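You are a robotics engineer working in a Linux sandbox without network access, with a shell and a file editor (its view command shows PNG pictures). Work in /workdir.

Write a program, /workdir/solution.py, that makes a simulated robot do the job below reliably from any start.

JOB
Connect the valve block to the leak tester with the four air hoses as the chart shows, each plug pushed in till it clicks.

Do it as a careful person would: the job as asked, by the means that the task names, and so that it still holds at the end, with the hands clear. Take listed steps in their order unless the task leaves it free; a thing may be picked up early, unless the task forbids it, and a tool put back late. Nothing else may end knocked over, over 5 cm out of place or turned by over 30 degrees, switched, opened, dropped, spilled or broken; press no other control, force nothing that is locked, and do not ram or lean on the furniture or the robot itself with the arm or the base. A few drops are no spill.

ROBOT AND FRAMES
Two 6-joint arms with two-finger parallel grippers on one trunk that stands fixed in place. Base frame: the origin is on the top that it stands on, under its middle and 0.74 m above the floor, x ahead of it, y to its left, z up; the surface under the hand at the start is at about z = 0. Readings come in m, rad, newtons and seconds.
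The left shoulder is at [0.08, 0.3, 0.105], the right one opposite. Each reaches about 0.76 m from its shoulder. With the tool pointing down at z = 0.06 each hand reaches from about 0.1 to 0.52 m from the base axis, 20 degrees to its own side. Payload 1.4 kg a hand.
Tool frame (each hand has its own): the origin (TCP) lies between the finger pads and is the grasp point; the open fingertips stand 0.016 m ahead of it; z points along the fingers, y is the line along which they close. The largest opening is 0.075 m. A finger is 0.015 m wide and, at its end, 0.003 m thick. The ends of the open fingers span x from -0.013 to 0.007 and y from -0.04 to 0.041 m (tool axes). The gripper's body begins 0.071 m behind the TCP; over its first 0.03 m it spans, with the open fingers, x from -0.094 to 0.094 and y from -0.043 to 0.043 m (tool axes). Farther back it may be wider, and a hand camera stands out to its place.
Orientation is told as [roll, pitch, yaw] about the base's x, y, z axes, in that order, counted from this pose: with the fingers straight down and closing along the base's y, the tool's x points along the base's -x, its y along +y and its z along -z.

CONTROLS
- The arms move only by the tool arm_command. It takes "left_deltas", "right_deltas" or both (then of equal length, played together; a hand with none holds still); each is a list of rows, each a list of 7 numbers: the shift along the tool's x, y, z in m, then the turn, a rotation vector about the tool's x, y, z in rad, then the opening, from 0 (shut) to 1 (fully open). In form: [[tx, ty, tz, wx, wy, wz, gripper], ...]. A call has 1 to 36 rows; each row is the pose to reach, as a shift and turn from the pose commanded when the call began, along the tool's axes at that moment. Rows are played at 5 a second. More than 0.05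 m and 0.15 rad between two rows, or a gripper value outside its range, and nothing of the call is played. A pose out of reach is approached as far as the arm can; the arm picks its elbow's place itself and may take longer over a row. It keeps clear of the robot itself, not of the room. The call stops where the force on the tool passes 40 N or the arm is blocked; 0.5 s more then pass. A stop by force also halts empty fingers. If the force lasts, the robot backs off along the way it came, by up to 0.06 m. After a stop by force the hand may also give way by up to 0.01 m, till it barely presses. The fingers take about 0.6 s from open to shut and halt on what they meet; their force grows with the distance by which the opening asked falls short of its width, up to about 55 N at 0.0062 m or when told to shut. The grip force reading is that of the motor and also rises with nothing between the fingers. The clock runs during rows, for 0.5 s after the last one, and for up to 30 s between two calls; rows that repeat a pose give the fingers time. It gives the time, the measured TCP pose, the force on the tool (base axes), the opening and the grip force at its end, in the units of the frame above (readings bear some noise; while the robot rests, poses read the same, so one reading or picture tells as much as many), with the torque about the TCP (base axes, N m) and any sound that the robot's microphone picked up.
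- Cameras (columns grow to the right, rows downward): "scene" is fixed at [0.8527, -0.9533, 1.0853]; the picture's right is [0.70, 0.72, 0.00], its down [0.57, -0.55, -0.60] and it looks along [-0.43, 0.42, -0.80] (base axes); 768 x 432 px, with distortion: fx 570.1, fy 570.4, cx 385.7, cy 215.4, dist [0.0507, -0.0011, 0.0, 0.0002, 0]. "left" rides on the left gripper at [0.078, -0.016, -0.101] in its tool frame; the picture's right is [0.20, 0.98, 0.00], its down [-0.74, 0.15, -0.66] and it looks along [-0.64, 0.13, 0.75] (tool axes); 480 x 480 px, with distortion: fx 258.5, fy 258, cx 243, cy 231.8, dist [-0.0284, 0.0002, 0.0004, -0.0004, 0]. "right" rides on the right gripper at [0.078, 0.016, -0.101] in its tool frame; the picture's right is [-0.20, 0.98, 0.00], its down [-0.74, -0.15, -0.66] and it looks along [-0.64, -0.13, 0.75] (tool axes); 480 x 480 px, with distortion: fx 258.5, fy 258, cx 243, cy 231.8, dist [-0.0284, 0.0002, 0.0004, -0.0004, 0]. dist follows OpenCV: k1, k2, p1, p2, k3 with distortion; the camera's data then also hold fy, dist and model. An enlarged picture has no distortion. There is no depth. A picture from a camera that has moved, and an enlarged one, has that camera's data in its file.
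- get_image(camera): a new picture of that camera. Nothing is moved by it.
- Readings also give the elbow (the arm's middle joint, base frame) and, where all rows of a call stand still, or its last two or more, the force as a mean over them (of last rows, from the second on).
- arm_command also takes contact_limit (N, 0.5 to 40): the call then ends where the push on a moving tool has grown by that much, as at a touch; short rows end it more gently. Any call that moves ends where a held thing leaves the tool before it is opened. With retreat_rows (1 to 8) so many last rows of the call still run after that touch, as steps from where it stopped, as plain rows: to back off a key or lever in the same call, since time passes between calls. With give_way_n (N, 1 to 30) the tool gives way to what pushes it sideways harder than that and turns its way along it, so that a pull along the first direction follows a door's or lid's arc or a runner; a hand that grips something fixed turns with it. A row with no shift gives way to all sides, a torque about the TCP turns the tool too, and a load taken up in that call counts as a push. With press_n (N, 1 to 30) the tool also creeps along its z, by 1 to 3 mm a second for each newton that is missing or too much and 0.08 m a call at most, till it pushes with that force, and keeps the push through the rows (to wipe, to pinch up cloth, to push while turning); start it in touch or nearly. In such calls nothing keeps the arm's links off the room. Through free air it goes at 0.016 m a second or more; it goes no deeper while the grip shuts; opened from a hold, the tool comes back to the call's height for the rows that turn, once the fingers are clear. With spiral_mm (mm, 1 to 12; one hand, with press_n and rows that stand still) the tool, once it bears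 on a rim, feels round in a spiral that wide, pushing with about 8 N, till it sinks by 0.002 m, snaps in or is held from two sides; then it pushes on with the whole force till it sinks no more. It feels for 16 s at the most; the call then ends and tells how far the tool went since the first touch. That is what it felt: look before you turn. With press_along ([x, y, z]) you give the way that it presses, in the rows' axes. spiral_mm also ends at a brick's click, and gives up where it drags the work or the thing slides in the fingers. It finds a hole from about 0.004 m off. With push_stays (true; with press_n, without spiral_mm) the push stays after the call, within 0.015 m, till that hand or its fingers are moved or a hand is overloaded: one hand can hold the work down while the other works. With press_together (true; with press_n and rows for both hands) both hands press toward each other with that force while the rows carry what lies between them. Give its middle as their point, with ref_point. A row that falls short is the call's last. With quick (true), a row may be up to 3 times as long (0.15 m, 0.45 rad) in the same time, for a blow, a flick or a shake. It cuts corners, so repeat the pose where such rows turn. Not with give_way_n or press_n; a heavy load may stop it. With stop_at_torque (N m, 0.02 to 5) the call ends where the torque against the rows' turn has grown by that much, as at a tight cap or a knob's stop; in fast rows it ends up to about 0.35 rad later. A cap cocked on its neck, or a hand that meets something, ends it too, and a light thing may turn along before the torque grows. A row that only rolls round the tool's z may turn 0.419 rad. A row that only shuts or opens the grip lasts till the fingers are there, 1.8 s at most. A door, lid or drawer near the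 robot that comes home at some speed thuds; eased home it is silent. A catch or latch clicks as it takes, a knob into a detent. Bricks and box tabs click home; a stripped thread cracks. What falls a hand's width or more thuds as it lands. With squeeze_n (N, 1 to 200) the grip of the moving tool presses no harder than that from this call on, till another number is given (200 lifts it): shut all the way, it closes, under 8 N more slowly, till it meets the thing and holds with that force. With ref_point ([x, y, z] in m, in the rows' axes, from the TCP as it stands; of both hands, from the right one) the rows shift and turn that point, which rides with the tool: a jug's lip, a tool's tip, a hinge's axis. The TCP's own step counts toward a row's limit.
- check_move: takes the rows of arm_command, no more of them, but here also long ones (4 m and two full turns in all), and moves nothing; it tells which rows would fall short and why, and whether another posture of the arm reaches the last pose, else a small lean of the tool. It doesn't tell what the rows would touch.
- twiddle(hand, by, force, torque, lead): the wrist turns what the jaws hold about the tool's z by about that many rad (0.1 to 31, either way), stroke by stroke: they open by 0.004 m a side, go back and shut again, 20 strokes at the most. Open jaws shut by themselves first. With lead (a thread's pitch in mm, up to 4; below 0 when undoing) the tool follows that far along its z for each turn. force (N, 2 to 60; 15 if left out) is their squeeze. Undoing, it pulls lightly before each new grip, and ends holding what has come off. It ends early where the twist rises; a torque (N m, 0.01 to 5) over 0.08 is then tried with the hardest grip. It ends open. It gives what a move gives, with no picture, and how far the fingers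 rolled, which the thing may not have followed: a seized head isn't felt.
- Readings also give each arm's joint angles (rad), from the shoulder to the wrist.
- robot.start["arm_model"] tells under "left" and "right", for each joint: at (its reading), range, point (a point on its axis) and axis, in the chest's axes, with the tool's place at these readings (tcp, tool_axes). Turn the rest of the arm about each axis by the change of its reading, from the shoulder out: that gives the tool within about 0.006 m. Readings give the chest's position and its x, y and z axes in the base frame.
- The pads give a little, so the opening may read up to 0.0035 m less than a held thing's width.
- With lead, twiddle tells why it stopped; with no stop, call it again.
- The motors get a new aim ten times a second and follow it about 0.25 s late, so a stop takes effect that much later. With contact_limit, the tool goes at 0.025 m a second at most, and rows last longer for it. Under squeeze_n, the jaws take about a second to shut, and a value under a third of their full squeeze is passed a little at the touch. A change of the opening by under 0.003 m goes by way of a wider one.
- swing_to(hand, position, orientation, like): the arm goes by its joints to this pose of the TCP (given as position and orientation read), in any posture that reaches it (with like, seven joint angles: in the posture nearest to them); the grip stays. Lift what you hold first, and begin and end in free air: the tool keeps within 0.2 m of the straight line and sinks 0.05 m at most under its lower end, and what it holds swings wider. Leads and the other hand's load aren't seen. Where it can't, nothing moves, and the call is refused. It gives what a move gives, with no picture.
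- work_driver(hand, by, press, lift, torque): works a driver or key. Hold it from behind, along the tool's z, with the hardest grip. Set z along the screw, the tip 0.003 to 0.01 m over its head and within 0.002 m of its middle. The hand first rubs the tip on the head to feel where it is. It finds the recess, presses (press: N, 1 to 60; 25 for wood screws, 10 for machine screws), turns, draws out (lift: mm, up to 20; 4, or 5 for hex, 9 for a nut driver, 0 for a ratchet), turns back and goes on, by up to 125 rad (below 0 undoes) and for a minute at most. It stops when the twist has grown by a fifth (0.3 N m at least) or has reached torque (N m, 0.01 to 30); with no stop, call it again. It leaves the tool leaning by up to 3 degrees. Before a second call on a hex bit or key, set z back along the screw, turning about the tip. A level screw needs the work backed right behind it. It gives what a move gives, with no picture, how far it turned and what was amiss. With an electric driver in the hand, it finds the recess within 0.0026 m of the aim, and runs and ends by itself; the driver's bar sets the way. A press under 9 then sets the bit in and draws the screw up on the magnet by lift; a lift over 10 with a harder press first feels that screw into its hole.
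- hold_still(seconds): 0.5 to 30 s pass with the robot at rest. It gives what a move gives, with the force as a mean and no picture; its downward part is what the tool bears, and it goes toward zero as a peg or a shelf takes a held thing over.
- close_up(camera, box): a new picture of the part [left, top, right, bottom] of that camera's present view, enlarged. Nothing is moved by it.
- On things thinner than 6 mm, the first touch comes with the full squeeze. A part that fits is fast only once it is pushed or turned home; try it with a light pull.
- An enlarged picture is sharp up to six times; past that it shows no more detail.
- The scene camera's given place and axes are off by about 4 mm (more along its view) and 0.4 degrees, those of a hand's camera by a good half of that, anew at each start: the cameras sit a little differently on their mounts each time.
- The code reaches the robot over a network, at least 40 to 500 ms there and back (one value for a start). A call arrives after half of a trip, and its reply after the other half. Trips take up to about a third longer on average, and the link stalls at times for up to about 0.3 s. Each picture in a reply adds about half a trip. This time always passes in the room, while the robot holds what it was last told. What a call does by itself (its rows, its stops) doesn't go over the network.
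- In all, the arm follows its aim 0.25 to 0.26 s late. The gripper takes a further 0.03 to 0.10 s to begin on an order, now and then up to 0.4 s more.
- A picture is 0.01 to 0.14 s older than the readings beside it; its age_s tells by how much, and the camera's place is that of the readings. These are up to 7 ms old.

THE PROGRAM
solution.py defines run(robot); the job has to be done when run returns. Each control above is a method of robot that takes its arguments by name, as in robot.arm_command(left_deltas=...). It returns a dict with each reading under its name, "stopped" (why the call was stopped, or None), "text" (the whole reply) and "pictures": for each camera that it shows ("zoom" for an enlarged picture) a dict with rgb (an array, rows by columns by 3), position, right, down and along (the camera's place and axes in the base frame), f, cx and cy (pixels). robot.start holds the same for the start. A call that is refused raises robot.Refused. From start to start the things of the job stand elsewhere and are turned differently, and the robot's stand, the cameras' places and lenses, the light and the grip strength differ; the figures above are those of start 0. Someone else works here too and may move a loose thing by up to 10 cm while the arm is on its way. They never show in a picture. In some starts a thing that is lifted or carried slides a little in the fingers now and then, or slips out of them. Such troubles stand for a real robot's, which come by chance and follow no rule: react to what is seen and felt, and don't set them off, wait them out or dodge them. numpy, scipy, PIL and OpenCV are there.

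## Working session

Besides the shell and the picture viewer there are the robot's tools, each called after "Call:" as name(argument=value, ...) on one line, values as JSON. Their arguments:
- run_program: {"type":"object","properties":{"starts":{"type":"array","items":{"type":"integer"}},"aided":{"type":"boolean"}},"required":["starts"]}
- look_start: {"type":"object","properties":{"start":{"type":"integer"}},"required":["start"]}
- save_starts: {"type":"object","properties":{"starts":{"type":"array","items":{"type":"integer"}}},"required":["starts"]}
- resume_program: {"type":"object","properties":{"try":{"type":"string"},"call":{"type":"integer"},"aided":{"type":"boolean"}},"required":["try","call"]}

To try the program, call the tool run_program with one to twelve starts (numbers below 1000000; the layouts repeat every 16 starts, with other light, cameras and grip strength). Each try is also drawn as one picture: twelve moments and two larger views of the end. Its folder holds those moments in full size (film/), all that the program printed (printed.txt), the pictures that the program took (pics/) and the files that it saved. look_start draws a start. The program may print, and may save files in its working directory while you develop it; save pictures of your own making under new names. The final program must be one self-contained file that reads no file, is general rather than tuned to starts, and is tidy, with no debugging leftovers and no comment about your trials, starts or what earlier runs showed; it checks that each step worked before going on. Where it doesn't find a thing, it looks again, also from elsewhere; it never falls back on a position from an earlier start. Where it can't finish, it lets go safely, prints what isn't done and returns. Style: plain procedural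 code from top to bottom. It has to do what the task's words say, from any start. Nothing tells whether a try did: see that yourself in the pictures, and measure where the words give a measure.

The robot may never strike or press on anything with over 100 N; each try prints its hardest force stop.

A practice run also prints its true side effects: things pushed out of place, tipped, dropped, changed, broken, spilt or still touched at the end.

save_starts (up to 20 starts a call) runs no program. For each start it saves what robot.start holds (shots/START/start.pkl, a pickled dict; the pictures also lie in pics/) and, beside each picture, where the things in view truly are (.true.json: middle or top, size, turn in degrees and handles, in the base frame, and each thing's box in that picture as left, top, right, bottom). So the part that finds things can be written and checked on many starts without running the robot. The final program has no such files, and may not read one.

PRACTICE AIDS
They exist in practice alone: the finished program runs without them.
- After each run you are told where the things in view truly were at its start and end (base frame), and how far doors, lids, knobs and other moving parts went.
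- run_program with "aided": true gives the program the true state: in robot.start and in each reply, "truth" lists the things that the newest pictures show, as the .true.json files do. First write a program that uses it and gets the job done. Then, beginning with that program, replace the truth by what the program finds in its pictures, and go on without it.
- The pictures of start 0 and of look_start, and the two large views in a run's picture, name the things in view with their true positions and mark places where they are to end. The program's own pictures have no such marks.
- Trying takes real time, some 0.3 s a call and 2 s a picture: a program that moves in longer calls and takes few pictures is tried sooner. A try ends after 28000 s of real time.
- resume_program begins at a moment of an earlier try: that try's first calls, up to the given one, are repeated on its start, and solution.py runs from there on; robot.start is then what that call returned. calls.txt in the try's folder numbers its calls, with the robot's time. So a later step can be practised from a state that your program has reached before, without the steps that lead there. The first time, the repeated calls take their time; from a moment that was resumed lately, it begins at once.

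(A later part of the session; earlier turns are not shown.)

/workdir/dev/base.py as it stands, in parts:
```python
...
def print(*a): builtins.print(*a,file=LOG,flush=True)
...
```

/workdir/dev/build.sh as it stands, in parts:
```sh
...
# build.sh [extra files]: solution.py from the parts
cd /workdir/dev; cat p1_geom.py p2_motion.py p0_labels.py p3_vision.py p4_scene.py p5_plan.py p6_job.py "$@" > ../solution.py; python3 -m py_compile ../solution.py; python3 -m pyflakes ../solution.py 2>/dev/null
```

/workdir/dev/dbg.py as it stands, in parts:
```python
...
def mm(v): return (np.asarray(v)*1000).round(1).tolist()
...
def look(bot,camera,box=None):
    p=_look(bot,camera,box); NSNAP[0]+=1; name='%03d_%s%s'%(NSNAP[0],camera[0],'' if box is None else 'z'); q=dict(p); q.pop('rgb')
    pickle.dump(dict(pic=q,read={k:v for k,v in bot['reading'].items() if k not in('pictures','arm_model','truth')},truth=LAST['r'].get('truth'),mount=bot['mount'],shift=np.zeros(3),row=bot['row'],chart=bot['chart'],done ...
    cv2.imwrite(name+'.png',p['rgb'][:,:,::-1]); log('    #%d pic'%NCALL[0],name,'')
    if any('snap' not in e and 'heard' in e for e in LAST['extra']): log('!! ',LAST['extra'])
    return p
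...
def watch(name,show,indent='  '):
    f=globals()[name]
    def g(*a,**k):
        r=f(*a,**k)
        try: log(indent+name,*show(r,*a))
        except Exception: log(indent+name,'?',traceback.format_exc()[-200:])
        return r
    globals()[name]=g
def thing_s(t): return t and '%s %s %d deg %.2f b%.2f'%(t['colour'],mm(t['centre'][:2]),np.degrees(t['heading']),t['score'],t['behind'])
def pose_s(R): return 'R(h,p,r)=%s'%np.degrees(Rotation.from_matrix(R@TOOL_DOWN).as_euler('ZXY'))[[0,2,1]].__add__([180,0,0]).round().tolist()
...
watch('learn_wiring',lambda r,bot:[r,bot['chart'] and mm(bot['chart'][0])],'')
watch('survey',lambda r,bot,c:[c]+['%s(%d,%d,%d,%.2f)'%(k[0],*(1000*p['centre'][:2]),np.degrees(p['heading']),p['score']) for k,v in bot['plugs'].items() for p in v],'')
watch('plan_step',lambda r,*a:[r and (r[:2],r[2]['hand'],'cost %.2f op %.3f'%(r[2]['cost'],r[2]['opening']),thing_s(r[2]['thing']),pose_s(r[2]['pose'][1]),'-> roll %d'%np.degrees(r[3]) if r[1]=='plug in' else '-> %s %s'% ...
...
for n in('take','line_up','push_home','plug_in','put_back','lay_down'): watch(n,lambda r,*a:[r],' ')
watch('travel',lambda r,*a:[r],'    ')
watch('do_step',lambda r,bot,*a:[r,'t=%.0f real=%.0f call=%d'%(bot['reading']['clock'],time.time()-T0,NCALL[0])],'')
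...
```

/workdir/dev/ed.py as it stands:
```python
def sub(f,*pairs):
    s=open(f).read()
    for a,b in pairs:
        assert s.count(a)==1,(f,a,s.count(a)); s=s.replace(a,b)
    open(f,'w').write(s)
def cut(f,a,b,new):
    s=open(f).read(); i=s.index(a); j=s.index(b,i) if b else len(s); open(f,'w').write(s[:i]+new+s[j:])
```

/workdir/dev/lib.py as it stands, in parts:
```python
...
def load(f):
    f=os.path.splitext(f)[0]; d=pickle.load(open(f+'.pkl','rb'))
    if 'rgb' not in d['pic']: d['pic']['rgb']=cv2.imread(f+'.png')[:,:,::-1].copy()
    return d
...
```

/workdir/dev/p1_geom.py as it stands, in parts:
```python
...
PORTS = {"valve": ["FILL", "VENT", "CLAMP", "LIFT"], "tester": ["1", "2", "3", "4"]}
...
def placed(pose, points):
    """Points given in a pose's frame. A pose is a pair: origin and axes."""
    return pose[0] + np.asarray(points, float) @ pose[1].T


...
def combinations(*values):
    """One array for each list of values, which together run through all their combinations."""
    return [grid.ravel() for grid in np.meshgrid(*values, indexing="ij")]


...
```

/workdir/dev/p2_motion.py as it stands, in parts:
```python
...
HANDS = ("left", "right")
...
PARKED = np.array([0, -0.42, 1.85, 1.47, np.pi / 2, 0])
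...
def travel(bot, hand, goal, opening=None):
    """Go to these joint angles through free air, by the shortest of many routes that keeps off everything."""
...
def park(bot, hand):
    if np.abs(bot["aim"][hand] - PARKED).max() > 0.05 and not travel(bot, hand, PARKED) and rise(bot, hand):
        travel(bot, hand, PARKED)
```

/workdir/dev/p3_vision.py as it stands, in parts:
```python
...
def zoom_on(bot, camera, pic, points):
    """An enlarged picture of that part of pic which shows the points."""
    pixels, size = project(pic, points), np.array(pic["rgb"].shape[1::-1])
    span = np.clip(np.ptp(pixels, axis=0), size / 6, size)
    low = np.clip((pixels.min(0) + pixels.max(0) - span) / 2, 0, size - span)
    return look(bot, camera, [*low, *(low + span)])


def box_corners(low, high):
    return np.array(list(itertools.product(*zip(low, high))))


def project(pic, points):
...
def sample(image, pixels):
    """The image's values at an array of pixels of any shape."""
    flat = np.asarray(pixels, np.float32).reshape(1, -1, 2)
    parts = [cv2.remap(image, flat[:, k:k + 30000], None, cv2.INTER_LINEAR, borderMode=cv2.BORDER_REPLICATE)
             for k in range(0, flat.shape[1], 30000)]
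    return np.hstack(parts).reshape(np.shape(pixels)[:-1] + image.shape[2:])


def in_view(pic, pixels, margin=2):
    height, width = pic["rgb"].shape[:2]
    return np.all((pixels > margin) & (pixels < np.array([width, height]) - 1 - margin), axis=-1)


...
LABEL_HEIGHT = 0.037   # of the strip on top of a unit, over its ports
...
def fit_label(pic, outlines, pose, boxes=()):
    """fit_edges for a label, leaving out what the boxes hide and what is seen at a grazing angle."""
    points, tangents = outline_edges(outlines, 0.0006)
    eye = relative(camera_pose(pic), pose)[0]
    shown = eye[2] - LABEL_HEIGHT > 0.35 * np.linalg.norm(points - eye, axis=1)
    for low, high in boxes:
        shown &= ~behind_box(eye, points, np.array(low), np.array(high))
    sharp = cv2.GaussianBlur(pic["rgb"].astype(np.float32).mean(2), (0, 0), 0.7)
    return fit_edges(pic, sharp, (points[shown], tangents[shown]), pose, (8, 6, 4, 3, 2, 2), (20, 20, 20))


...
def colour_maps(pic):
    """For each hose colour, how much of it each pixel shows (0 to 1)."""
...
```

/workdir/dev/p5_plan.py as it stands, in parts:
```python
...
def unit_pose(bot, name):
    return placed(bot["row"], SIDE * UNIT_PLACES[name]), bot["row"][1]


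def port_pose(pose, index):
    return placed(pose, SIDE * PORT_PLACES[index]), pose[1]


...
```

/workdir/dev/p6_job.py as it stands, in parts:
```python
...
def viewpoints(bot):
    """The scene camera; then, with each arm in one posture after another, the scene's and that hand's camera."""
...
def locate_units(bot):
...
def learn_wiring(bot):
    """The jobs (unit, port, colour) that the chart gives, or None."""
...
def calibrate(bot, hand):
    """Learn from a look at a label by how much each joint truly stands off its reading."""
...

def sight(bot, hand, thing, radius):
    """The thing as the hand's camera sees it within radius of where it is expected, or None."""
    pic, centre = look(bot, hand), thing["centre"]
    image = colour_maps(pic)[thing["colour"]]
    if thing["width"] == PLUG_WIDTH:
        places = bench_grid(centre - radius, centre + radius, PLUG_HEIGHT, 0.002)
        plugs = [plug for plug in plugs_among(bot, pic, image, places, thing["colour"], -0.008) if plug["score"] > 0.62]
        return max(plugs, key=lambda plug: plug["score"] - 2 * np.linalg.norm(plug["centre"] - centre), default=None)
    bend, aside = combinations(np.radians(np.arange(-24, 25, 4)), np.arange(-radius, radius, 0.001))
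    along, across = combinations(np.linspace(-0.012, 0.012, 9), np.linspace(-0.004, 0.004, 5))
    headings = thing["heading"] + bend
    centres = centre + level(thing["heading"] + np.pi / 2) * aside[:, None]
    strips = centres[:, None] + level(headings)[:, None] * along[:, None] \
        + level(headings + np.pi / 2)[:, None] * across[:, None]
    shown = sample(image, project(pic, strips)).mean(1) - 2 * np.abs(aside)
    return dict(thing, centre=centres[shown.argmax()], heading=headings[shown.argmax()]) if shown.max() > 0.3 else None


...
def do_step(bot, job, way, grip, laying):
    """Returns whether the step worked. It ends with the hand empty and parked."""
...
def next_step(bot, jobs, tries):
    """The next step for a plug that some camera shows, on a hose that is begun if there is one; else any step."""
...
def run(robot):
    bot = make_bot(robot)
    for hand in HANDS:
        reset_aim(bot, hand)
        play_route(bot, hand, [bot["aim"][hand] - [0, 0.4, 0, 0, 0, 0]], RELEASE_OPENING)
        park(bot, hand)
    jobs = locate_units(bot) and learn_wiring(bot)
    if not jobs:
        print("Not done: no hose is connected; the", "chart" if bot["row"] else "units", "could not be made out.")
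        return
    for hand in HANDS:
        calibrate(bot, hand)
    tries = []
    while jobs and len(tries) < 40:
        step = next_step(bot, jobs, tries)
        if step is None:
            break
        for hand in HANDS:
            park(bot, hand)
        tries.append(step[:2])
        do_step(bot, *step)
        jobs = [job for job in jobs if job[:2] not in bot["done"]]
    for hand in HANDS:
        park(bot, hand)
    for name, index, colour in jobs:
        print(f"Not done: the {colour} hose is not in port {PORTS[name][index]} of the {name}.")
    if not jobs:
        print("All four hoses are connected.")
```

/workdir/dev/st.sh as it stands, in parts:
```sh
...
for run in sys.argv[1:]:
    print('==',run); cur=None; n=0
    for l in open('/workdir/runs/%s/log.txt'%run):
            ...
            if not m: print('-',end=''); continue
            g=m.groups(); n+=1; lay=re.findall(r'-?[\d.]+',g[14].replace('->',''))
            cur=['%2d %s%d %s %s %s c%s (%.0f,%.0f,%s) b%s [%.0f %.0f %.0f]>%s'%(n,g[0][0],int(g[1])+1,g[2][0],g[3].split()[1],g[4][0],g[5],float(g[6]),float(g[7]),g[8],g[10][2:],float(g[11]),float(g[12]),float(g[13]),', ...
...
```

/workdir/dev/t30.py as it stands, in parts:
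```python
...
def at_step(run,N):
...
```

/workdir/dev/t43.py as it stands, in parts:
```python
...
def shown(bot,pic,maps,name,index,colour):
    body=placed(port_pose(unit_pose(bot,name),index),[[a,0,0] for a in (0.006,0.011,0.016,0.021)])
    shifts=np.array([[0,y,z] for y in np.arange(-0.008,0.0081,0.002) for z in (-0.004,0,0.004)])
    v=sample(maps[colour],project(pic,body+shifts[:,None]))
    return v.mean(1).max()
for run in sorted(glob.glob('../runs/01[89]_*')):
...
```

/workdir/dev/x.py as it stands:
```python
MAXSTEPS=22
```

View /workdir/view/a.png

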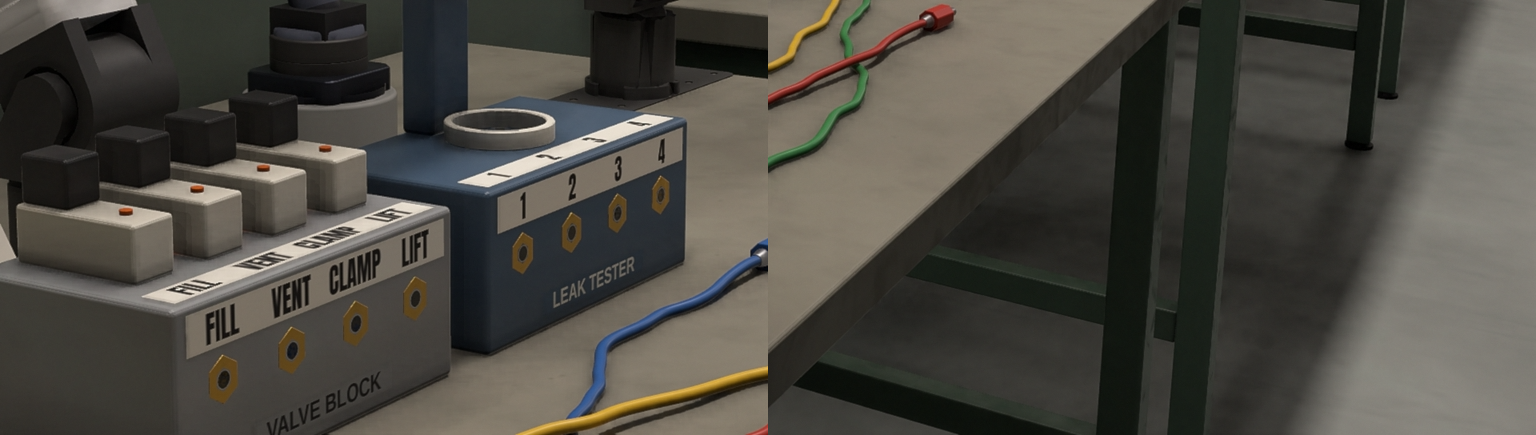

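```bash
cd /workdir/dev && python3 - <<'E'
from ed import *
sub('p3_vision.py',('''    shown = eye[2] - LABEL_HEIGHT > 0.35 * np.linalg.norm(points - eye, axis=1)
''','''    steepness = (eye[2] - LABEL_HEIGHT) / np.linalg.norm(points - eye, axis=1)
    shown = steepness > min(0.35, 0.6 * steepness.max())
'''))
sub('p6_job.py',('''def sight(bot''','''def check_ports(bot):
    """Strike off the plugs that no camera shows in their ports any more."""
    doubtful = dict(bot["done"])
    body = np.c_[combinations(np.linspace(-0.008, 0.008, 9), [-0.004, 0, 0.004], np.linspace(0.006, 0.021, 4))]
    for camera in viewpoints(bot) if doubtful else []:
        pic = zoom_on(bot, camera, look(bot, camera), placed(bot["row"], box_corners((0, -0.22, 0), (0.04, 0.22, 0))))
        maps = colour_maps(pic)
        for (name, index), colour in list(doubtful.items()):
            pixels = project(pic, placed(port_pose(unit_pose(bot, name), index), np.roll(body, 1, axis=1)))
            if (sample(maps[colour], pixels) * in_view(pic, pixels)).reshape(-1, 4).mean(1).max() > 0.8:
                del doubtful[name, index]
        if not doubtful:
            break
    bot["done"] = {port: colour for port, colour in bot["done"].items() if port not in doubtful}


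def sight(bot'''),
('np.c_[combinations(np.linspace(-0.008, 0.008, 9), [-0.004, 0, 0.004], np.linspace(0.006, 0.021, 4))]','np.mgrid[0.006:0.022:0.005, -0.008:0.009:0.002, -0.004:0.005:0.004].reshape(3, 4, -1).T'),
('np.roll(body, 1, axis=1)','body'),('.reshape(-1, 4).mean(1).max()','.mean(1).max()'))
cut('p6_job.py','    jobs = locate_units',None,'''    wiring = locate_units(bot) and learn_wiring(bot)
    if not wiring:
        print("Not done: no hose is connected; the", "chart" if bot["row"] else "units", "could not be made out.")
        return
    for hand in HANDS:
        calibrate(bot, hand)
    jobs, tries = wiring, []
    while jobs and len(tries) < 40:
        step = next_step(bot, jobs, tries)
        if step is None:
            break
        tries.append(step[:2])
        park_both(bot)
        do_step(bot, *step)
        check_ports(bot)
        jobs = [job for job in wiring if job[:2] not in bot["done"]]
    park_both(bot)
    for name, index, colour in jobs:
        print(f"Not done: the {colour} hose is not in port {PORTS[name][index]} of the {name}.")
    if not jobs:
        print("All four hoses are connected.")
''')
sub('p2_motion.py',('''        travel(bot, hand, PARKED)
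''','''        travel(bot, hand, PARKED)


def park_both(bot):
    for hand in HANDS:
        park(bot, hand)
'''))
sub('dbg.py',("watch('travel'","watch('check_ports',lambda r,bot:[len(bot['done'])],'')\nwatch('travel'"),
("for p in v],'')","for p in v]+['%s<%s'%(k[0],''.join(c[0] for c in v)) for k,v in bot['across'].items() if v],'')"),
("(t['colour'],mm(t['centre'][:2]),np.degrees(t['heading']),t['score'],t['behind'])","(t['colour'],mm(t['centre'][:2]),np.degrees(t['heading']),t.get('score',0),t['behind'])"))
E
grep -n "def park" -A12 p2_motion.py; python3 - <<'E'
import sys; sys.path.insert(0,'/workdir/dev')
from t30 import *
import lib
bot=at_step('019_start46',9); d=load('../runs/019_start46/143_sz'); lib.look=lambda *a:d['pic']; lib.zoom_on=lambda *a:d['pic']; lib.viewpoints=lambda b:['scene']
print(bot['done'], d['done']); bot['done'][('tester',2)]='blue'; check_ports(bot); print(bot['done'])
E
./build.sh dbg.py x.py
```

```text
161:def park(bot, hand):
162-    if np.abs(bot["aim"][hand] - PARKED).max() > 0.05 and not travel(bot, hand, PARKED) and rise(bot, hand):
163-        travel(bot, hand, PARKED)
164-
165-
166:def park_both(bot):
167-    for hand in HANDS:
168-        park(bot, hand)
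169-
170-
{('valve', 3): 'green', ('tester', 1): 'green', ('tester', 0): 'red', ('valve', 1): 'red', ('tester', 3): 'yellow', ('valve', 2): 'yellow', ('valve', 0): 'blue'} {('valve', 3): 'green', ('tester', 1): 'green', ('tester', 0): 'red', ('valve', 1): 'red', ('tester', 3): 'yellow', ('valve', 2): 'yellow', ('valve', 0): 'blue'}
{('valve', 3): 'green', ('tester', 1): 'green', ('tester', 0): 'red', ('valve', 1): 'red', ('tester', 3): 'yellow', ('valve', 2): 'yellow', ('valve', 0): 'blue'}
```

Call:
run_program(starts=[49,50,52,53,54,55,56,58,59,44,61,63], aided=true)

```text
start 49: the program ran to its end; ended at 491 s after 425 calls; force stops 0; side effects: none; picture: runs/020_start49/film.png
truly, at the start (base frame, m): blue air hose middle [0.379, -0.203, 0.004]; blue hose plug middle [0.369, -0.513, 0.008], turned -179.0 degrees; blue hose plug middle [0.391, 0.106, 0.008], turned -177.0 degrees; red air hose middle [0.485, -0.396, 0.005]; red hose plug middle [0.47, -0.703, 0.008], turned -9.0 degrees; red hose plug middle [0.537, -0.092, 0.008], turned -176.0 degrees; yellow air hose middle [0.414, -0.318, 0.004]; yellow hose plug middle [0.412, -0.627, 0.008], turned -164.0 degrees; yellow hose plug middle [0.467, -0.015, 0.008], turned 71.0 degrees; green air hose middle [0.488, -0.28, 0.004]; green hose plug middle [0.534, -0.586, 0.008], turned -173.0 degrees; green hose plug middle [0.444, 0.025, 0.008], turned -77.0 degrees; hose chart middle [-0.016, -0.663, 0.133], turned 85.0 degrees
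truly, at the end (base frame, m): blue air hose middle [0.469, -0.316, 0.022]; blue hose plug middle [0.325, -0.484, 0.045], turned -91.0 degrees; blue hose plug middle [0.325, -0.162, 0.045], turned 90.0 degrees; red air hose middle [0.479, -0.332, 0.024]; red hose plug middle [0.325, -0.438, 0.045], turned -91.0 degrees; red hose plug middle [0.325, -0.254, 0.045], turned -88.0 degrees; yellow air hose middle [0.461, -0.288, 0.025]; yellow hose plug middle [0.325, -0.392, 0.045], turned -96.0 degrees; yellow hose plug middle [0.325, -0.116, 0.045], turned 90.0 degrees; green air hose middle [0.482, -0.29, 0.024]; green hose plug middle [0.325, -0.346, 0.045], turned 85.0 degrees; green hose plug middle [0.325, -0.208, 0.045], turned -91.0 degrees
All four hoses are connected.

start 50: the program ran to its end; ended at 632 s after 560 calls; force stops 0; side effects: none; picture: runs/020_start50/film.png
truly, at the start (base frame, m): blue air hose middle [0.472, -0.346, 0.004]; blue hose plug middle [0.46, -0.655, 0.008], turned -176.0 degrees; blue hose plug middle [0.472, -0.037, 0.008], turned 178.0 degrees; red air hose middle [0.503, -0.198, 0.005]; red hose plug middle [0.424, -0.498, 0.008], turned 139.0 degrees; red hose plug middle [0.53, 0.108, 0.008], turned -165.0 degrees; yellow air hose middle [0.381, -0.268, 0.004]; yellow hose plug middle [0.398, -0.577, 0.008], turned -173.0 degrees; yellow hose plug middle [0.362, 0.042, 0.008], turned -173.0 degrees; green air hose middle [0.535, -0.135, 0.005]; green hose plug middle [0.579, -0.438, 0.008], turned -171.0 degrees; green hose plug middle [0.418, 0.148, 0.008], turned 19.0 degrees; hose chart middle [-0.011, -0.711, 0.133], turned 94.0 degrees
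truly, at the end (base frame, m): blue air hose middle [0.465, -0.313, 0.023]; blue hose plug middle [0.325, -0.484, 0.045], turned -91.0 degrees; blue hose plug middle [0.325, -0.162, 0.045], turned -90.0 degrees; red air hose middle [0.475, -0.311, 0.026]; red hose plug middle [0.325, -0.438, 0.045], turned -91.0 degrees; red hose plug middle [0.325, -0.254, 0.045], turned -88.0 degrees; yellow air hose middle [0.472, -0.272, 0.022]; yellow hose plug middle [0.325, -0.392, 0.045], turned 90.0 degrees; yellow hose plug middle [0.325, -0.116, 0.044], turned 87.0 degrees; green air hose middle [0.483, -0.28, 0.023]; green hose plug middle [0.325, -0.346, 0.045], turned 119.0 degrees; green hose plug middle [0.325, -0.208, 0.045], turned -90.0 degrees
All four hoses are connected.

start 52: the program ran to its end; ended at 1002 s after 732 calls; force stops 0; side effects: none; picture: runs/020_start52/film.png
truly, at the start (base frame, m): blue air hose middle [0.419, -0.246, 0.004]; blue hose plug middle [0.448, -0.554, 0.008], turned -171.0 degrees; blue hose plug middle [0.39, 0.063, 0.008], turned -169.0 degrees; red air hose middle [0.575, -0.341, 0.004]; red hose plug middle [0.58, -0.652, 0.008], turned -178.0 degrees; red hose plug middle [0.572, -0.032, 0.008], turned -177.0 degrees; yellow air hose middle [0.352, -0.441, 0.004]; yellow hose plug middle [0.345, -0.75, 0.008], turned -177.0 degrees; yellow hose plug middle [0.357, -0.13, 0.008], turned -178.0 degrees; green air hose middle [0.481, -0.391, 0.004]; green hose plug middle [0.457, -0.7, 0.008], turned 180.0 degrees; green hose plug middle [0.504, -0.082, 0.008], turned -179.0 degrees; hose chart middle [0.084, -0.735, 0.133], turned 93.0 degrees
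truly, at the end (base frame, m): blue air hose middle [0.467, -0.33, 0.021]; blue hose plug middle [0.325, -0.484, 0.045], turned -91.0 degrees; blue hose plug middle [0.325, -0.162, 0.045], turned -91.0 degrees; red air hose middle [0.482, -0.345, 0.027]; red hose plug middle [0.325, -0.438, 0.045], turned -89.0 degrees; red hose plug middle [0.325, -0.254, 0.045], turned -90.0 degrees; yellow air hose middle [0.396, -0.349, 0.004]; yellow hose plug middle [0.38, -0.653, 0.008], turned 169.0 degrees; yellow hose plug middle [0.338, -0.047, 0.008], turned -159.0 degrees; green air hose middle [0.481, -0.297, 0.024]; green hose plug middle [0.325, -0.346, 0.045], turned 89.0 degrees; green hose plug middle [0.325, -0.208, 0.045], turned 89.0 degrees
Not done: the yellow hose is not in port 4 of the tester.
Not done: the yellow hose is not in port CLAMP of the valve.

start 53: the program ran to its end; ended at 516 s after 447 calls; force stops 0; side effects: none; picture: runs/020_start53/film.png
truly, at the start (base frame, m): blue air hose middle [0.35, -0.232, 0.004]; blue hose plug middle [0.341, -0.542, 0.008], turned -178.0 degrees; blue hose plug middle [0.361, 0.078, 0.008], turned -176.0 degrees; red air hose middle [0.58, -0.381, 0.004]; red hose plug middle [0.589, -0.691, 0.008], turned -177.0 degrees; red hose plug middle [0.573, -0.071, 0.008], turned -176.0 degrees; yellow air hose middle [0.391, -0.301, 0.004]; yellow hose plug middle [0.35, -0.608, 0.008], turned 176.0 degrees; yellow hose plug middle [0.431, 0.007, 0.008], turned 176.0 degrees; green air hose middle [0.479, -0.324, 0.004]; green hose plug middle [0.466, -0.633, 0.008], turned -178.0 degrees; green hose plug middle [0.492, -0.014, 0.008], turned -177.0 degrees
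truly, at the end (base frame, m): blue air hose middle [0.373, -0.266, 0.027]; blue hose plug middle [0.325, -0.484, 0.045], turned -90.0 degrees; blue hose plug middle [0.325, -0.162, 0.046], turned 93.0 degrees; red air hose middle [0.469, -0.316, 0.022]; red hose plug middle [0.325, -0.438, 0.045], turned -87.0 degrees; red hose plug middle [0.325, -0.254, 0.045], turned -87.0 degrees; yellow air hose middle [0.476, -0.26, 0.023]; yellow hose plug middle [0.325, -0.392, 0.045], turned 90.0 degrees; yellow hose plug middle [0.325, -0.117, 0.045], turned 85.0 degrees; green air hose middle [0.483, -0.276, 0.025]; green hose plug middle [0.325, -0.346, 0.045], turned -91.0 degrees; green hose plug middle [0.325, -0.208, 0.045], turned -89.0 degrees
All four hoses are connected.

start 54: the program ran to its end; ended at 500 s after 408 calls; force stops 0; side effects: none; picture: runs/020_start54/film.png
truly, at the start (base frame, m): blue air hose middle [0.461, -0.236, 0.004]; blue hose plug middle [0.441, -0.546, 0.008], turned -180.0 degrees; blue hose plug middle [0.482, 0.073, 0.008], turned -177.0 degrees; red air hose middle [0.566, -0.395, 0.004]; red hose plug middle [0.555, -0.705, 0.008], turned 179.0 degrees; red hose plug middle [0.58, -0.086, 0.008], turned 180.0 degrees; yellow air hose middle [0.383, -0.409, 0.008]; yellow hose plug middle [0.414, -0.717, 0.008], turned -172.0 degrees; yellow hose plug middle [0.374, -0.098, 0.008], turned 1.0 degrees; green air hose middle [0.395, -0.388, 0.004]; green hose plug middle [0.335, -0.691, 0.008], turned 175.0 degrees; green hose plug middle [0.434, -0.08, 0.008], turned -169.0 degrees
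truly, at the end (base frame, m): blue air hose middle [0.467, -0.331, 0.021]; blue hose plug middle [0.325, -0.484, 0.045], turned -91.0 degrees; blue hose plug middle [0.326, -0.162, 0.045], turned 90.0 degrees; red air hose middle [0.475, -0.311, 0.027]; red hose plug middle [0.325, -0.438, 0.045], turned -90.0 degrees; red hose plug middle [0.325, -0.254, 0.045], turned -90.0 degrees; yellow air hose middle [0.473, -0.267, 0.026]; yellow hose plug middle [0.325, -0.392, 0.045], turned 90.0 degrees; yellow hose plug middle [0.325, -0.116, 0.045], turned 90.0 degrees; green air hose middle [0.482, -0.293, 0.029]; green hose plug middle [0.325, -0.346, 0.045], turned -90.0 degrees; green hose plug middle [0.325, -0.208, 0.045], turned 90.0 degrees
All four hoses are connected.

start 55: the program ran to its end; ended at 523 s after 461 calls; force stops 0; side effects: none; picture: runs/020_start55/film.png
truly, at the start (base frame, m): blue air hose middle [0.351, -0.221, 0.006]; blue hose plug middle [0.343, -0.531, 0.008], turned -178.0 degrees; blue hose plug middle [0.38, 0.088, 0.008], turned -3.0 degrees; red air hose middle [0.578, -0.302, 0.004]; red hose plug middle [0.559, -0.612, 0.008], turned 178.0 degrees; red hose plug middle [0.6, 0.007, 0.008], turned 178.0 degrees; yellow air hose middle [0.388, -0.323, 0.004]; yellow hose plug middle [0.398, -0.631, 0.008], turned -168.0 degrees; yellow hose plug middle [0.335, -0.019, 0.008], turned -103.0 degrees; green air hose middle [0.474, -0.171, 0.004]; green hose plug middle [0.489, -0.48, 0.008], turned -173.0 degrees; green hose plug middle [0.458, 0.139, 0.008], turned -171.0 degrees; hose chart middle [0.048, -0.713, 0.133], turned 93.0 degrees
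truly, at the end (base frame, m): blue air hose middle [0.467, -0.316, 0.022]; blue hose plug middle [0.325, -0.484, 0.045], turned 99.0 degrees; blue hose plug middle [0.325, -0.162, 0.045], turned -91.0 degrees; red air hose middle [0.474, -0.307, 0.024]; red hose plug middle [0.325, -0.438, 0.045], turned -92.0 degrees; red hose plug middle [0.325, -0.254, 0.045], turned -87.0 degrees; yellow air hose middle [0.473, -0.265, 0.021]; yellow hose plug middle [0.325, -0.392, 0.045], turned -91.0 degrees; yellow hose plug middle [0.325, -0.116, 0.045], turned 90.0 degrees; green air hose middle [0.482, -0.29, 0.024]; green hose plug middle [0.325, -0.346, 0.045], turned -94.0 degrees; green hose plug middle [0.325, -0.208, 0.045], turned -88.0 degrees
All four hoses are connected.

start 56: the program ran to its end; ended at 945 s after 723 calls; force stops 0; side effects: none; picture: runs/020_start56/film.png
truly, at the start (base frame, m): blue air hose middle [0.459, -0.336, 0.005]; blue hose plug middle [0.483, -0.644, 0.008], turned -145.0 degrees; blue hose plug middle [0.465, -0.029, 0.008], turned -179.0 degrees; red air hose middle [0.489, -0.4, 0.005]; red hose plug middle [0.444, -0.705, 0.008], turned 174.0 degrees; red hose plug middle [0.562, -0.101, 0.008], turned -14.0 degrees; yellow air hose middle [0.394, -0.303, 0.004]; yellow hose plug middle [0.388, -0.613, 0.008], turned -177.0 degrees; yellow hose plug middle [0.398, 0.007, 0.008], turned -178.0 degrees; green air hose middle [0.448, -0.338, 0.007]; green hose plug middle [0.427, -0.647, 0.008], turned -3.0 degrees; green hose plug middle [0.502, -0.038, 0.008], turned 150.0 degrees; hose chart middle [-0.009, -0.639, 0.133], turned 79.0 degrees
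truly, at the end (base frame, m): blue air hose middle [0.445, -0.333, 0.022]; blue hose plug middle [0.652, -0.424, -0.011], turned -78.0 degrees; blue hose plug middle [0.528, -0.248, 0.013], turned -95.0 degrees; red air hose middle [0.471, -0.312, 0.021]; red hose plug middle [0.325, -0.438, 0.045], turned -93.0 degrees; red hose plug middle [0.326, -0.254, 0.045], turned 82.0 degrees; yellow air hose middle [0.47, -0.272, 0.023]; yellow hose plug middle [0.325, -0.392, 0.045], turned -91.0 degrees; yellow hose plug middle [0.325, -0.116, 0.045], turned 89.0 degrees; green air hose middle [0.479, -0.296, 0.025]; green hose plug middle [0.325, -0.347, 0.045], turned -86.0 degrees; green hose plug middle [0.325, -0.208, 0.045], turned 87.0 degrees; hose chart middle [-0.009, -0.639, 0.133], turned 79.0 degrees
Not done: the blue hose is not in port 3 of the tester.
Not done: the blue hose is not in port FILL of the valve.
Not done: the yellow hose is not in port CLAMP of the valve.
Not done: the green hose is not in port LIFT of the valve.

start 58: the program ran to its end; ended at 592 s after 467 calls; force stops 0; side effects: none; picture: runs/020_start58/film.png
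truly, at the start (base frame, m): blue air hose middle [0.377, -0.304, 0.007]; blue hose plug middle [0.333, -0.606, 0.009], turned -15.0 degrees; blue hose plug middle [0.325, -0.006, 0.008], turned -158.0 degrees; red air hose middle [0.51, -0.355, 0.005]; red hose plug middle [0.464, -0.657, 0.008], turned 173.0 degrees; red hose plug middle [0.542, -0.048, 0.008], turned 179.0 degrees; yellow air hose middle [0.487, -0.433, 0.007]; yellow hose plug middle [0.525, -0.734, 0.008], turned -172.0 degrees; yellow hose plug middle [0.373, -0.16, 0.008], turned 45.0 degrees; green air hose middle [0.44, -0.183, 0.005]; green hose plug middle [0.342, -0.469, 0.008], turned -45.0 degrees; green hose plug middle [0.472, 0.123, 0.008], turned -180.0 degrees; hose chart middle [0.008, -0.667, 0.133], turned 91.0 degrees
truly, at the end (base frame, m): blue air hose middle [0.464, -0.305, 0.024]; blue hose plug middle [0.325, -0.484, 0.045], turned -90.0 degrees; blue hose plug middle [0.325, -0.162, 0.045], turned -91.0 degrees; red air hose middle [0.478, -0.321, 0.029]; red hose plug middle [0.325, -0.438, 0.045], turned -89.0 degrees; red hose plug middle [0.325, -0.254, 0.045], turned -90.0 degrees; yellow air hose middle [0.471, -0.277, 0.023]; yellow hose plug middle [0.325, -0.392, 0.045], turned -91.0 degrees; yellow hose plug middle [0.325, -0.116, 0.045], turned 89.0 degrees; green air hose middle [0.482, -0.286, 0.022]; green hose plug middle [0.325, -0.346, 0.045], turned -93.0 degrees; green hose plug middle [0.325, -0.208, 0.045], turned -89.0 degrees; hose chart middle [0.008, -0.667, 0.133], turned 91.0 degrees
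All four hoses are connected.

start 59: the program ran to its end; ended at 1870 s after 1348 calls; force stops 0; side effects: none; picture: runs/020_start59/film.png
truly, at the start (base frame, m): blue air hose middle [0.411, -0.335, 0.005]; blue hose plug middle [0.332, -0.632, 0.008], turned 72.0 degrees; blue hose plug middle [0.474, -0.032, 0.008], turned 172.0 degrees; red air hose middle [0.504, -0.195, 0.004]; red hose plug middle [0.437, -0.495, 0.008], turned -166.0 degrees; red hose plug middle [0.582, 0.102, 0.008], turned -175.0 degrees; yellow air hose middle [0.365, -0.447, 0.004]; yellow hose plug middle [0.36, -0.757, 0.008], turned -180.0 degrees; yellow hose plug middle [0.37, -0.136, 0.008], turned -172.0 degrees; green air hose middle [0.53, -0.273, 0.005]; green hose plug middle [0.484, -0.578, 0.008], turned -175.0 degrees; green hose plug middle [0.521, 0.035, 0.008], turned 67.0 degrees
truly, at the end (base frame, m): blue air hose middle [0.447, -0.355, 0.023]; blue hose plug middle [0.325, -0.484, 0.045], turned 92.0 degrees; blue hose plug middle [0.326, -0.162, 0.045], turned 88.0 degrees; red air hose middle [0.561, -0.342, -0.036]; red hose plug middle [0.671, -0.383, -0.267], turned -129.0 degrees; red hose plug middle [0.327, -0.254, 0.045], turned 89.0 degrees; yellow air hose middle [0.473, -0.265, 0.021]; yellow hose plug middle [0.325, -0.392, 0.045], turned -93.0 degrees; yellow hose plug middle [0.325, -0.116, 0.045], turned 89.0 degrees; green air hose middle [0.459, -0.341, 0.027]; green hose plug middle [0.325, -0.346, 0.045], turned -95.0 degrees; green hose plug middle [0.325, -0.208, 0.045], turned 88.0 degrees
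Not done: the red hose is not in port VENT of the valve.

start 44: the program ran to its end; ended at 2820 s after 1651 calls; force stops 0; side effects: none; picture: runs/020_start44/film.png
truly, at the start (base frame, m): blue air hose middle [0.408, -0.361, 0.004]; blue hose plug middle [0.448, -0.662, 0.008], turned -178.0 degrees; blue hose plug middle [0.356, -0.06, 0.008], turned -174.0 degrees; red air hose middle [0.485, -0.367, 0.005]; red hose plug middle [0.484, -0.676, 0.008], turned -176.0 degrees; red hose plug middle [0.509, -0.059, 0.008], turned 87.0 degrees; yellow air hose middle [0.418, -0.288, 0.005]; yellow hose plug middle [0.389, -0.593, 0.008], turned -34.0 degrees; yellow hose plug middle [0.405, 0.016, 0.008], turned -154.0 degrees; green air hose middle [0.487, -0.172, 0.004]; green hose plug middle [0.527, -0.474, 0.008], turned -175.0 degrees; green hose plug middle [0.441, 0.129, 0.008], turned -175.0 degrees; hose chart middle [0.08, -0.63, 0.133], turned 94.0 degrees
truly, at the end (base frame, m): blue air hose middle [0.41, -0.36, 0.004]; blue hose plug middle [0.449, -0.663, 0.008], turned -180.0 degrees; blue hose plug middle [0.355, -0.058, 0.008], turned -166.0 degrees; red air hose middle [0.474, -0.326, 0.022]; red hose plug middle [0.325, -0.438, 0.045], turned -91.0 degrees; red hose plug middle [0.325, -0.254, 0.045], turned -90.0 degrees; yellow air hose middle [0.45, -0.322, 0.014]; yellow hose plug middle [0.381, -0.603, 0.008], turned 152.0 degrees; yellow hose plug middle [0.325, -0.116, 0.045], turned 91.0 degrees; green air hose middle [0.581, -0.329, -0.05]; green hose plug middle [0.325, -0.346, 0.045], turned -92.0 degrees; hose chart middle [0.08, -0.63, 0.133], turned 94.0 degrees
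Not done: the green hose is not in port 2 of the tester.
Not done: the blue hose is not in port 3 of the tester.
Not done: the blue hose is not in port FILL of the valve.
Not done: the yellow hose is not in port CLAMP of the valve.

start 61: the program ran to its end; ended at 792 s after 561 calls; force stops 0; side effects: none; picture: runs/020_start61/film.png
truly, at the start (base frame, m): blue air hose middle [0.384, -0.198, 0.004]; blue hose plug middle [0.444, -0.498, 0.008], turned -172.0 degrees; blue hose plug middle [0.324, 0.103, 0.008], turned -167.0 degrees; red air hose middle [0.568, -0.38, 0.004]; red hose plug middle [0.552, -0.69, 0.008], turned 178.0 degrees; red hose plug middle [0.586, -0.071, 0.008], turned 179.0 degrees; yellow air hose middle [0.366, -0.277, 0.006]; yellow hose plug middle [0.441, -0.577, 0.008], turned 91.0 degrees; yellow hose plug middle [0.318, 0.028, 0.009], turned 93.0 degrees; green air hose middle [0.385, -0.377, 0.006]; green hose plug middle [0.356, -0.684, 0.009], turned 89.0 degrees; green hose plug middle [0.477, -0.084, 0.008], turned 8.0 degrees; hose chart middle [0.125, -0.701, 0.133], turned 105.0 degrees
truly, at the end (base frame, m): blue air hose middle [0.464, -0.295, 0.022]; blue hose plug middle [0.325, -0.483, 0.045], turned -93.0 degrees; blue hose plug middle [0.325, -0.162, 0.045], turned 91.0 degrees; red air hose middle [0.468, -0.297, 0.025]; red hose plug middle [0.326, -0.438, 0.045], turned -89.0 degrees; red hose plug middle [0.325, -0.254, 0.045], turned -86.0 degrees; yellow air hose middle [0.467, -0.246, 0.023]; yellow hose plug middle [0.325, -0.392, 0.045], turned -88.0 degrees; yellow hose plug middle [0.325, -0.116, 0.045], turned -91.0 degrees; green air hose middle [0.454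, -0.257, 0.024]; green hose plug middle [0.325, -0.347, 0.045], turned 88.0 degrees; green hose plug middle [0.325, -0.208, 0.045], turned 90.0 degrees; hose chart middle [0.125, -0.701, 0.133], turned 105.0 degrees
All four hoses are connected.

start 63: the program ran to its end; ended at 1015 s after 693 calls; force stops 0; side effects: none; picture: runs/020_start63/film.png
truly, at the start (base frame, m): blue air hose middle [0.415, -0.319, 0.004]; blue hose plug middle [0.391, -0.628, 0.008], turned -169.0 degrees; blue hose plug middle [0.464, -0.013, 0.008], turned -175.0 degrees; red air hose middle [0.521, -0.429, 0.004]; red hose plug middle [0.596, -0.729, 0.008], turned -155.0 degrees; red hose plug middle [0.451, -0.127, 0.008], turned -83.0 degrees; yellow air hose middle [0.36, -0.4, 0.004]; yellow hose plug middle [0.379, -0.708, 0.008], turned -179.0 degrees; yellow hose plug middle [0.34, -0.09, 0.008], turned -174.0 degrees; green air hose middle [0.53, -0.332, 0.005]; green hose plug middle [0.502, -0.638, 0.008], turned 77.0 degrees; green hose plug middle [0.511, -0.024, 0.008], turned -9.0 degrees; hose chart middle [0.018, -0.683, 0.133], turned 76.0 degrees
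truly, at the end (base frame, m): blue air hose middle [0.466, -0.314, 0.025]; blue hose plug middle [0.327, -0.483, 0.045], turned 91.0 degrees; blue hose plug middle [0.325, -0.162, 0.045], turned 90.0 degrees; red air hose middle [0.483, -0.337, 0.025]; red hose plug middle [0.326, -0.438, 0.045], turned 71.0 degrees; red hose plug middle [0.325, -0.254, 0.045], turned 104.0 degrees; yellow air hose middle [0.411, -0.266, 0.016]; yellow hose plug middle [0.325, -0.392, 0.046], turned -86.0 degrees; yellow hose plug middle [0.321, 0.002, 0.008], turned 24.0 degrees; green air hose middle [0.457, -0.311, 0.026]; green hose plug middle [0.325, -0.347, 0.045], turned -92.0 degrees; green hose plug middle [0.325, -0.208, 0.045], turned -90.0 degrees
Not done: the yellow hose is not in port 4 of the tester.
```

```bash
cd /workdir/dev && sed -i 's/print(.-.,end=..)/print("-",end="") if not DASH[0] else None; DASH[0]=1/; s/cur=None; n=0/cur=None; n=0; DASH=[0]/; s/g=m.groups(); n+=1;/g=m.groups(); n+=1; DASH[0]=0;/' st.sh && ./st.sh 020_start{52,56,63,59} && python3 top.py 020_start52 1 2 3 4 5 6 7 8 9 10 11 12 13 14 15
```

```text
== 020_start52
 1 t1 r plug l c1.45 (572,-38,90) b00 [260 20 -20]>299,42,160,6,0 g!0.0 FAIL t=57 =30
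 2 v2 r plug r c3.09 (579,-648,272) b00 [102 -35 20]>398,-630,60,-35,0 g OK t=98 =52
 3 t1 r hose r c0.29 (573,-179,90) b12 [90 10 10]>369,4,140,-4,18 {stopped in row 1 (right hand): the held } g!0.0019 FAIL t=131 =69
 4 t1 r plug l c2.43 (577,-62,90) b00 [100 -35 20]>273,74,140,-35,0 nosight FAIL t=150 =79
 5 t1 r hose r c0.29 (579,-181,84) b12 [84 10 10]>369,4,140,-4,18 g OK t=184 =98
 6 v2 r in r c1.00 (418,-443,259) b00 [259 3 0]>-12 g P OK t=229 =138
 7 t1 r in r c0.24 (322,54,119) b00 [125 3 10]>10 g P OK t=277 =187
 8 t2 g in r c1.79 (546,-139,111) b00 [106 3 20]>17 g P OK t=321 =230
 9 v4 g in r c0.44 (464,-683,245) b00 [246 3 -15]>-12 g P OK t=367 =275
10 v1 b in r c0.40 (448,-550,276) b00 [261 3 0]>-12 g P OK t=411 =317
11 t3 b in l c0.15 (386,31,105) b00 [100 3 5]>-37 g!0.0 FAIL t=433 =335
12 t3 b in l c0.20 (396,31,103) b00 [103 3 10]>-37 g g!0.0001 FAIL t=464 =360
13 t3 b plug l c0.03 (416,34,96) b00 [96 -5 0]>336,11,120,-5,0 g!0.0001 FAIL t=488 =378
14 t3 b in l c0.20 (427,34,94) b00 [94 3 10]>-37 g!0.0 FAIL t=513 =397
15 t3 b plug l c0.07 (440,34,90) b00 [90 -5 5]>336,11,120,-5,0 g!0.0002 FAIL t=538 =415
16 t3 b in l c0.20 (451,34,86) b00 [86 3 10]>-37 g!0.0002 FAIL t=564 =434
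17 t3 b hose l c0.13 (447,-6,90) b04 [90 -10 5]>358,-26,120,-10,0 g!0.0012 {left hand out of reach, approached as fa} FAIL t=588 =453
18 t3 b plug l c0.13 (458,33,92) b00 [92 -5 5]>336,11,120,-5,0 g OK t=618 =476
--25 t3 b hose r c0.05 (358,-44,122) b04 [303 0 -5]>322,-42,280,0,0 g OK t=715 =524
26 t3 b plug r c0.05 (307,9,105) b00 [285 0 -5]>330,14,300,-0,-18 g OK t=747 =545
------------48 t3 b in r c0.26 (331,16,115) b00 [121 3 5]>17 g P OK t=968 =704
49 v3 y plug r c0.53 (344,-747,270) b00 [90 -25 0]>377,-646,60,-25,0 g OK t=1000 =727
== 020_start56
 1 t1 r hose r c0.34 (556,-196,83) b08 [84 20 0]>353,-42,140,-9,0 g OK t=70 =35
 2 t1 r in r c0.06 (320,23,129) b00 [129 3 5]>7 g P OK t=122 =79
 3 v2 r hose r c0.76 (439,-591,275) b06 [86 -5 5]>352,-593,40,-5,0 g OK t=154 =99
 4 v2 r in r c4.93 (335,-632,225) b00 [225 3 0]>-12 g!0.0 FAIL t=178 =117
 5 v2 r hose r c0.03 (414,-577,208) b10 [209 -5 0]>383,-638,200,-5,-18 g OK t=205 =137
 6 v2 r in r c0.06 (319,-703,218) b00 [218 3 -5]>-12 g nolabel P OK t=258 =188
 7 v4 g in r c0.01 (324,-627,225) b00 [225 3 0]>-12 g P OK t=303 =232
 8 t2 g plug l c0.79 (513,-73,71) b00 [251 20 -15]>289,79,260,20,0 g OK t=336 =256
 9 t2 g in r c0.24 (286,58,119) b00 [130 3 0]>14 g P OK t=383 =301
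10 t3 b plug r c2.77 (694,-408,294) b00 [294 30 -20]>341,-12,320,30,0 nosight FAIL t=400 =311
11 t3 b plug r c2.05 (687,-402,294) b00 [294 30 -20]>341,-12,320,30,0 nosight FAIL t=418 =321
12 t3 b hose r c0.72 (615,-340,31) b12 [212 -25 -10]>210,40,160,-25,0 nosight FAIL t=437 =333
13 t3 b plug r c1.93 (685,-396,294) b00 [294 30 -20]>341,-12,320,30,0 nosight FAIL t=456 =343
14 t3 b hose r c0.72 (612,-342,30) b12 [211 -25 -10]>210,40,160,-25,0 g OK t=492 =364
15 v3 y in r c0.19 (377,-622,261) b00 [251 3 0]>-12 g nolabel P OK t=553 =421
16 t4 y in l c0.10 (374,15,101) b00 [96 3 5]>-35 g {heard: thud]} P OK t=620 =482
17 v1 b plug r c2.09 (380,-266,300) b00 [140 10 -5]>291,10,140,10,0 g OK t=672 =519
18 v1 b hose r c0.24 (411,-82,335) b31 [326 10 0]>496,-238,260,-4,-18 g OK t=724 =553
19 v1 b plug r c1.31 (369,-281,279) b00 [99 10 -5]>443,-532,60,10,0 g {heard: thud, stopped in row 6 (right han} OK t=751 =573
20 v1 b plug r c1.59 (352,-300,272) b00 [102 5 -15]>443,-531,60,5,0 g OK t=784 =594
21 v1 b plug r c0.58 (588,-407,349) b00 [169 -25 0]>404,-588,220,-25,0 g OK t=820 =618
22 v4 g plug r c2.03 (330,-336,180) b00 [190 10 5]>309,-616,200,10,-0 g!0.0001 FAIL t=942 =718
== 020_start63
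 1 v4 g in r c0.59 (505,-622,259) b00 [249 3 -15]>-7 g!0.0 FAIL t=65 =30
 2 v4 g plug r c0.77 (517,-625,261) b00 [251 10 -15]>322,-629,220,10,0 g OK t=107 =51
 3 t2 g plug l c1.36 (536,-59,86) b00 [256 25 -15]>290,87,160,11,0 g OK t=147 =70
 4 v2 r hose r c0.25 (531,-472,294) b26 [114 -15 5]>476,-477,40,-1,18 g OK t=187 =89
 5 t1 r in r c0.56 (519,-115,88) b00 [93 3 15]>14 g!0.0 FAIL t=214 =107
 6 t1 r in r c0.73 (529,-114,86) b00 [91 3 15]>14 g P OK t=271 =155
 7 v2 r in r c0.24 (391,-723,238) b00 [233 3 -10]>-12 g P OK t=322 =198
 8 t2 g plug l c0.02 (296,191,51) b00 [51 0 0]>288,101,140,0,0 g OK t=354 =218
 9 t3 b in l c0.24 (476,22,75) b00 [70 3 10]>-37 g P OK t=416 =268
10 v1 b in r c0.47 (409,-657,259) b00 [244 3 -5]>-14 g P OK t=467 =316
11 t2 g hose l c0.01 (270,146,90) b04 [91 0 0]>321,73,140,0,0 g OK t=504 =339
12 t2 g in r c0.97 (282,86,184) b00 [169 3 15]>17 g P OK t=556 =384
13 v4 g hose r c0.01 (397,-367,234) b12 [235 0 0]>381,-537,240,0,0 g OK t=586 =405
-14 v4 g hose r c0.53 (476,-459,219) b20 [219 -5 0]>474,-497,220,-5,-18 g OK t=635 =437
-15 v4 g hose r c0.55 (503,-459,222) b22 [222 -5 -5]>469,-469,220,-5,-18 g OK t=686 =468
-16 v4 g hose r c0.36 (417,-484,165) b12 [165 0 0]>437,-541,200,0,-18 g OK t=738 =498
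--18 v4 g in r c6.51 (358,-383,171) b00 [156 3 -20]>-7 g noplug FAIL t=794 =533
19 v4 g plug r c0.35 (364,-362,43) b00 [233 5 5]>440,-630,120,-24,-18 g OK t=832 =556
20 v4 g in r c1.18 (471,-466,88) b00 [88 3 5]>-7 g P OK t=889 =605
21 v3 y plug r c0.07 (397,-617,283) b00 [103 -5 5]>377,-590,60,-5,0 g OK t=924 =625
22 v3 y in r c0.18 (368,-585,257) b00 [247 3 -0]>-12 g P OK t=973 =667
23 t4 y plug r c0.26 (363,-29,94) b00 [274 -0 -10]>322,15,320,0,0 g OK t=1012 =688
== 020_start59
 1 t1 r plug l c0.46 (582,102,82) b00 [262 5 -15]>279,103,160,5,18 g OK t=61 =35
 2 v4 g in r c1.38 (486,-550,290) b00 [266 3 0]>-10 g P OK t=108 =75
 3 t2 g plug l c0.21 (511,45,55) b00 [56 0 10]>278,105,120,0,0 g OK t=142 =99
 4 t2 g in r c5.35 (281,112,124) b00 [134 3 10]>14 g P OK t=194 =145
 5 t3 b in l c0.35 (434,-20,79) b00 [69 3 10]>-37 g P OK t=242 =191
 6 v1 b in r c0.54 (337,-666,257) b00 [242 3 5]>-12 g P OK t=285 =232
 7 v3 y in r c1.86 (363,-748,266) b00 [241 3 -10]>-12 g P OK t=331 =276
 8 t4 y in r c1.68 (360,-94,126) b00 [116 3 -5]>17 g P OK t=374 =319
 9 t1 r in r c1.15 (488,-121,77) b00 [92 3 10]>10 g g nolabel P OK t=435 =378
-10 v2 r plug r c2.02 (374,-249,296) b00 [136 5 -5]>316,-601,80,5,0 nosight FAIL t=466 =396
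-11 v2 r plug r c2.01 (382,-253,292) b00 [102 15 -10]>314,-602,60,15,0 nosight FAIL t=498 =414
-12 v2 r hose r c0.64 (585,-275,13) b04 [193 -25 0]>389,-568,100,-25,0 g OK t=590 =473
-13 v2 r in r c2.15 (386,-257,129) b00 [144 3 -10]>-12 nosight FAIL t=621 =491
-14 v2 r plug r c1.35 (619,-365,347) b00 [167 -35 0]>397,-655,100,-35,0 g!0.0045 FAIL t=701 =546
-15 v2 r hose r c0.61 (592,-346,-29) b31 [151 -25 5]>530,-386,60,-11,18 g OK t=896 =686
-16 v2 r in r c1.46 (384,-253,129) b00 [144 3 -10]>-12 nosight FAIL t=933 =704
-17 v2 r plug r c1.11 (619,-387,334) b00 [154 -35 5]>318,-640,80,-35,0 g!0.0041 FAIL t=987 =738
--19 v2 r hose r c0.67 (590,-350,-44) b31 [135 -25 5]>529,-387,60,-11,18 g!0.0034 FAIL t=1170 =875
--21 v2 r hose r c0.66 (591,-349,-42) b31 [137 -25 5]>529,-387,60,-11,18 g OK t=1365 =1016
---24 v2 r hose r c0.65 (589,-355,-44) b31 [135 -25 5]>529,-388,60,-11,18 g OK t=1575 =1156
---27 v2 r hose r c0.72 (594,-352,-45) b31 [134 -25 10]>545,-387,60,-11,36 g OK t=1789 =1297
----31 v2 r in r c5.08 (457,-313,167) b00 [167 3 0]>-12 nosight FAIL t=1868 =1343
```

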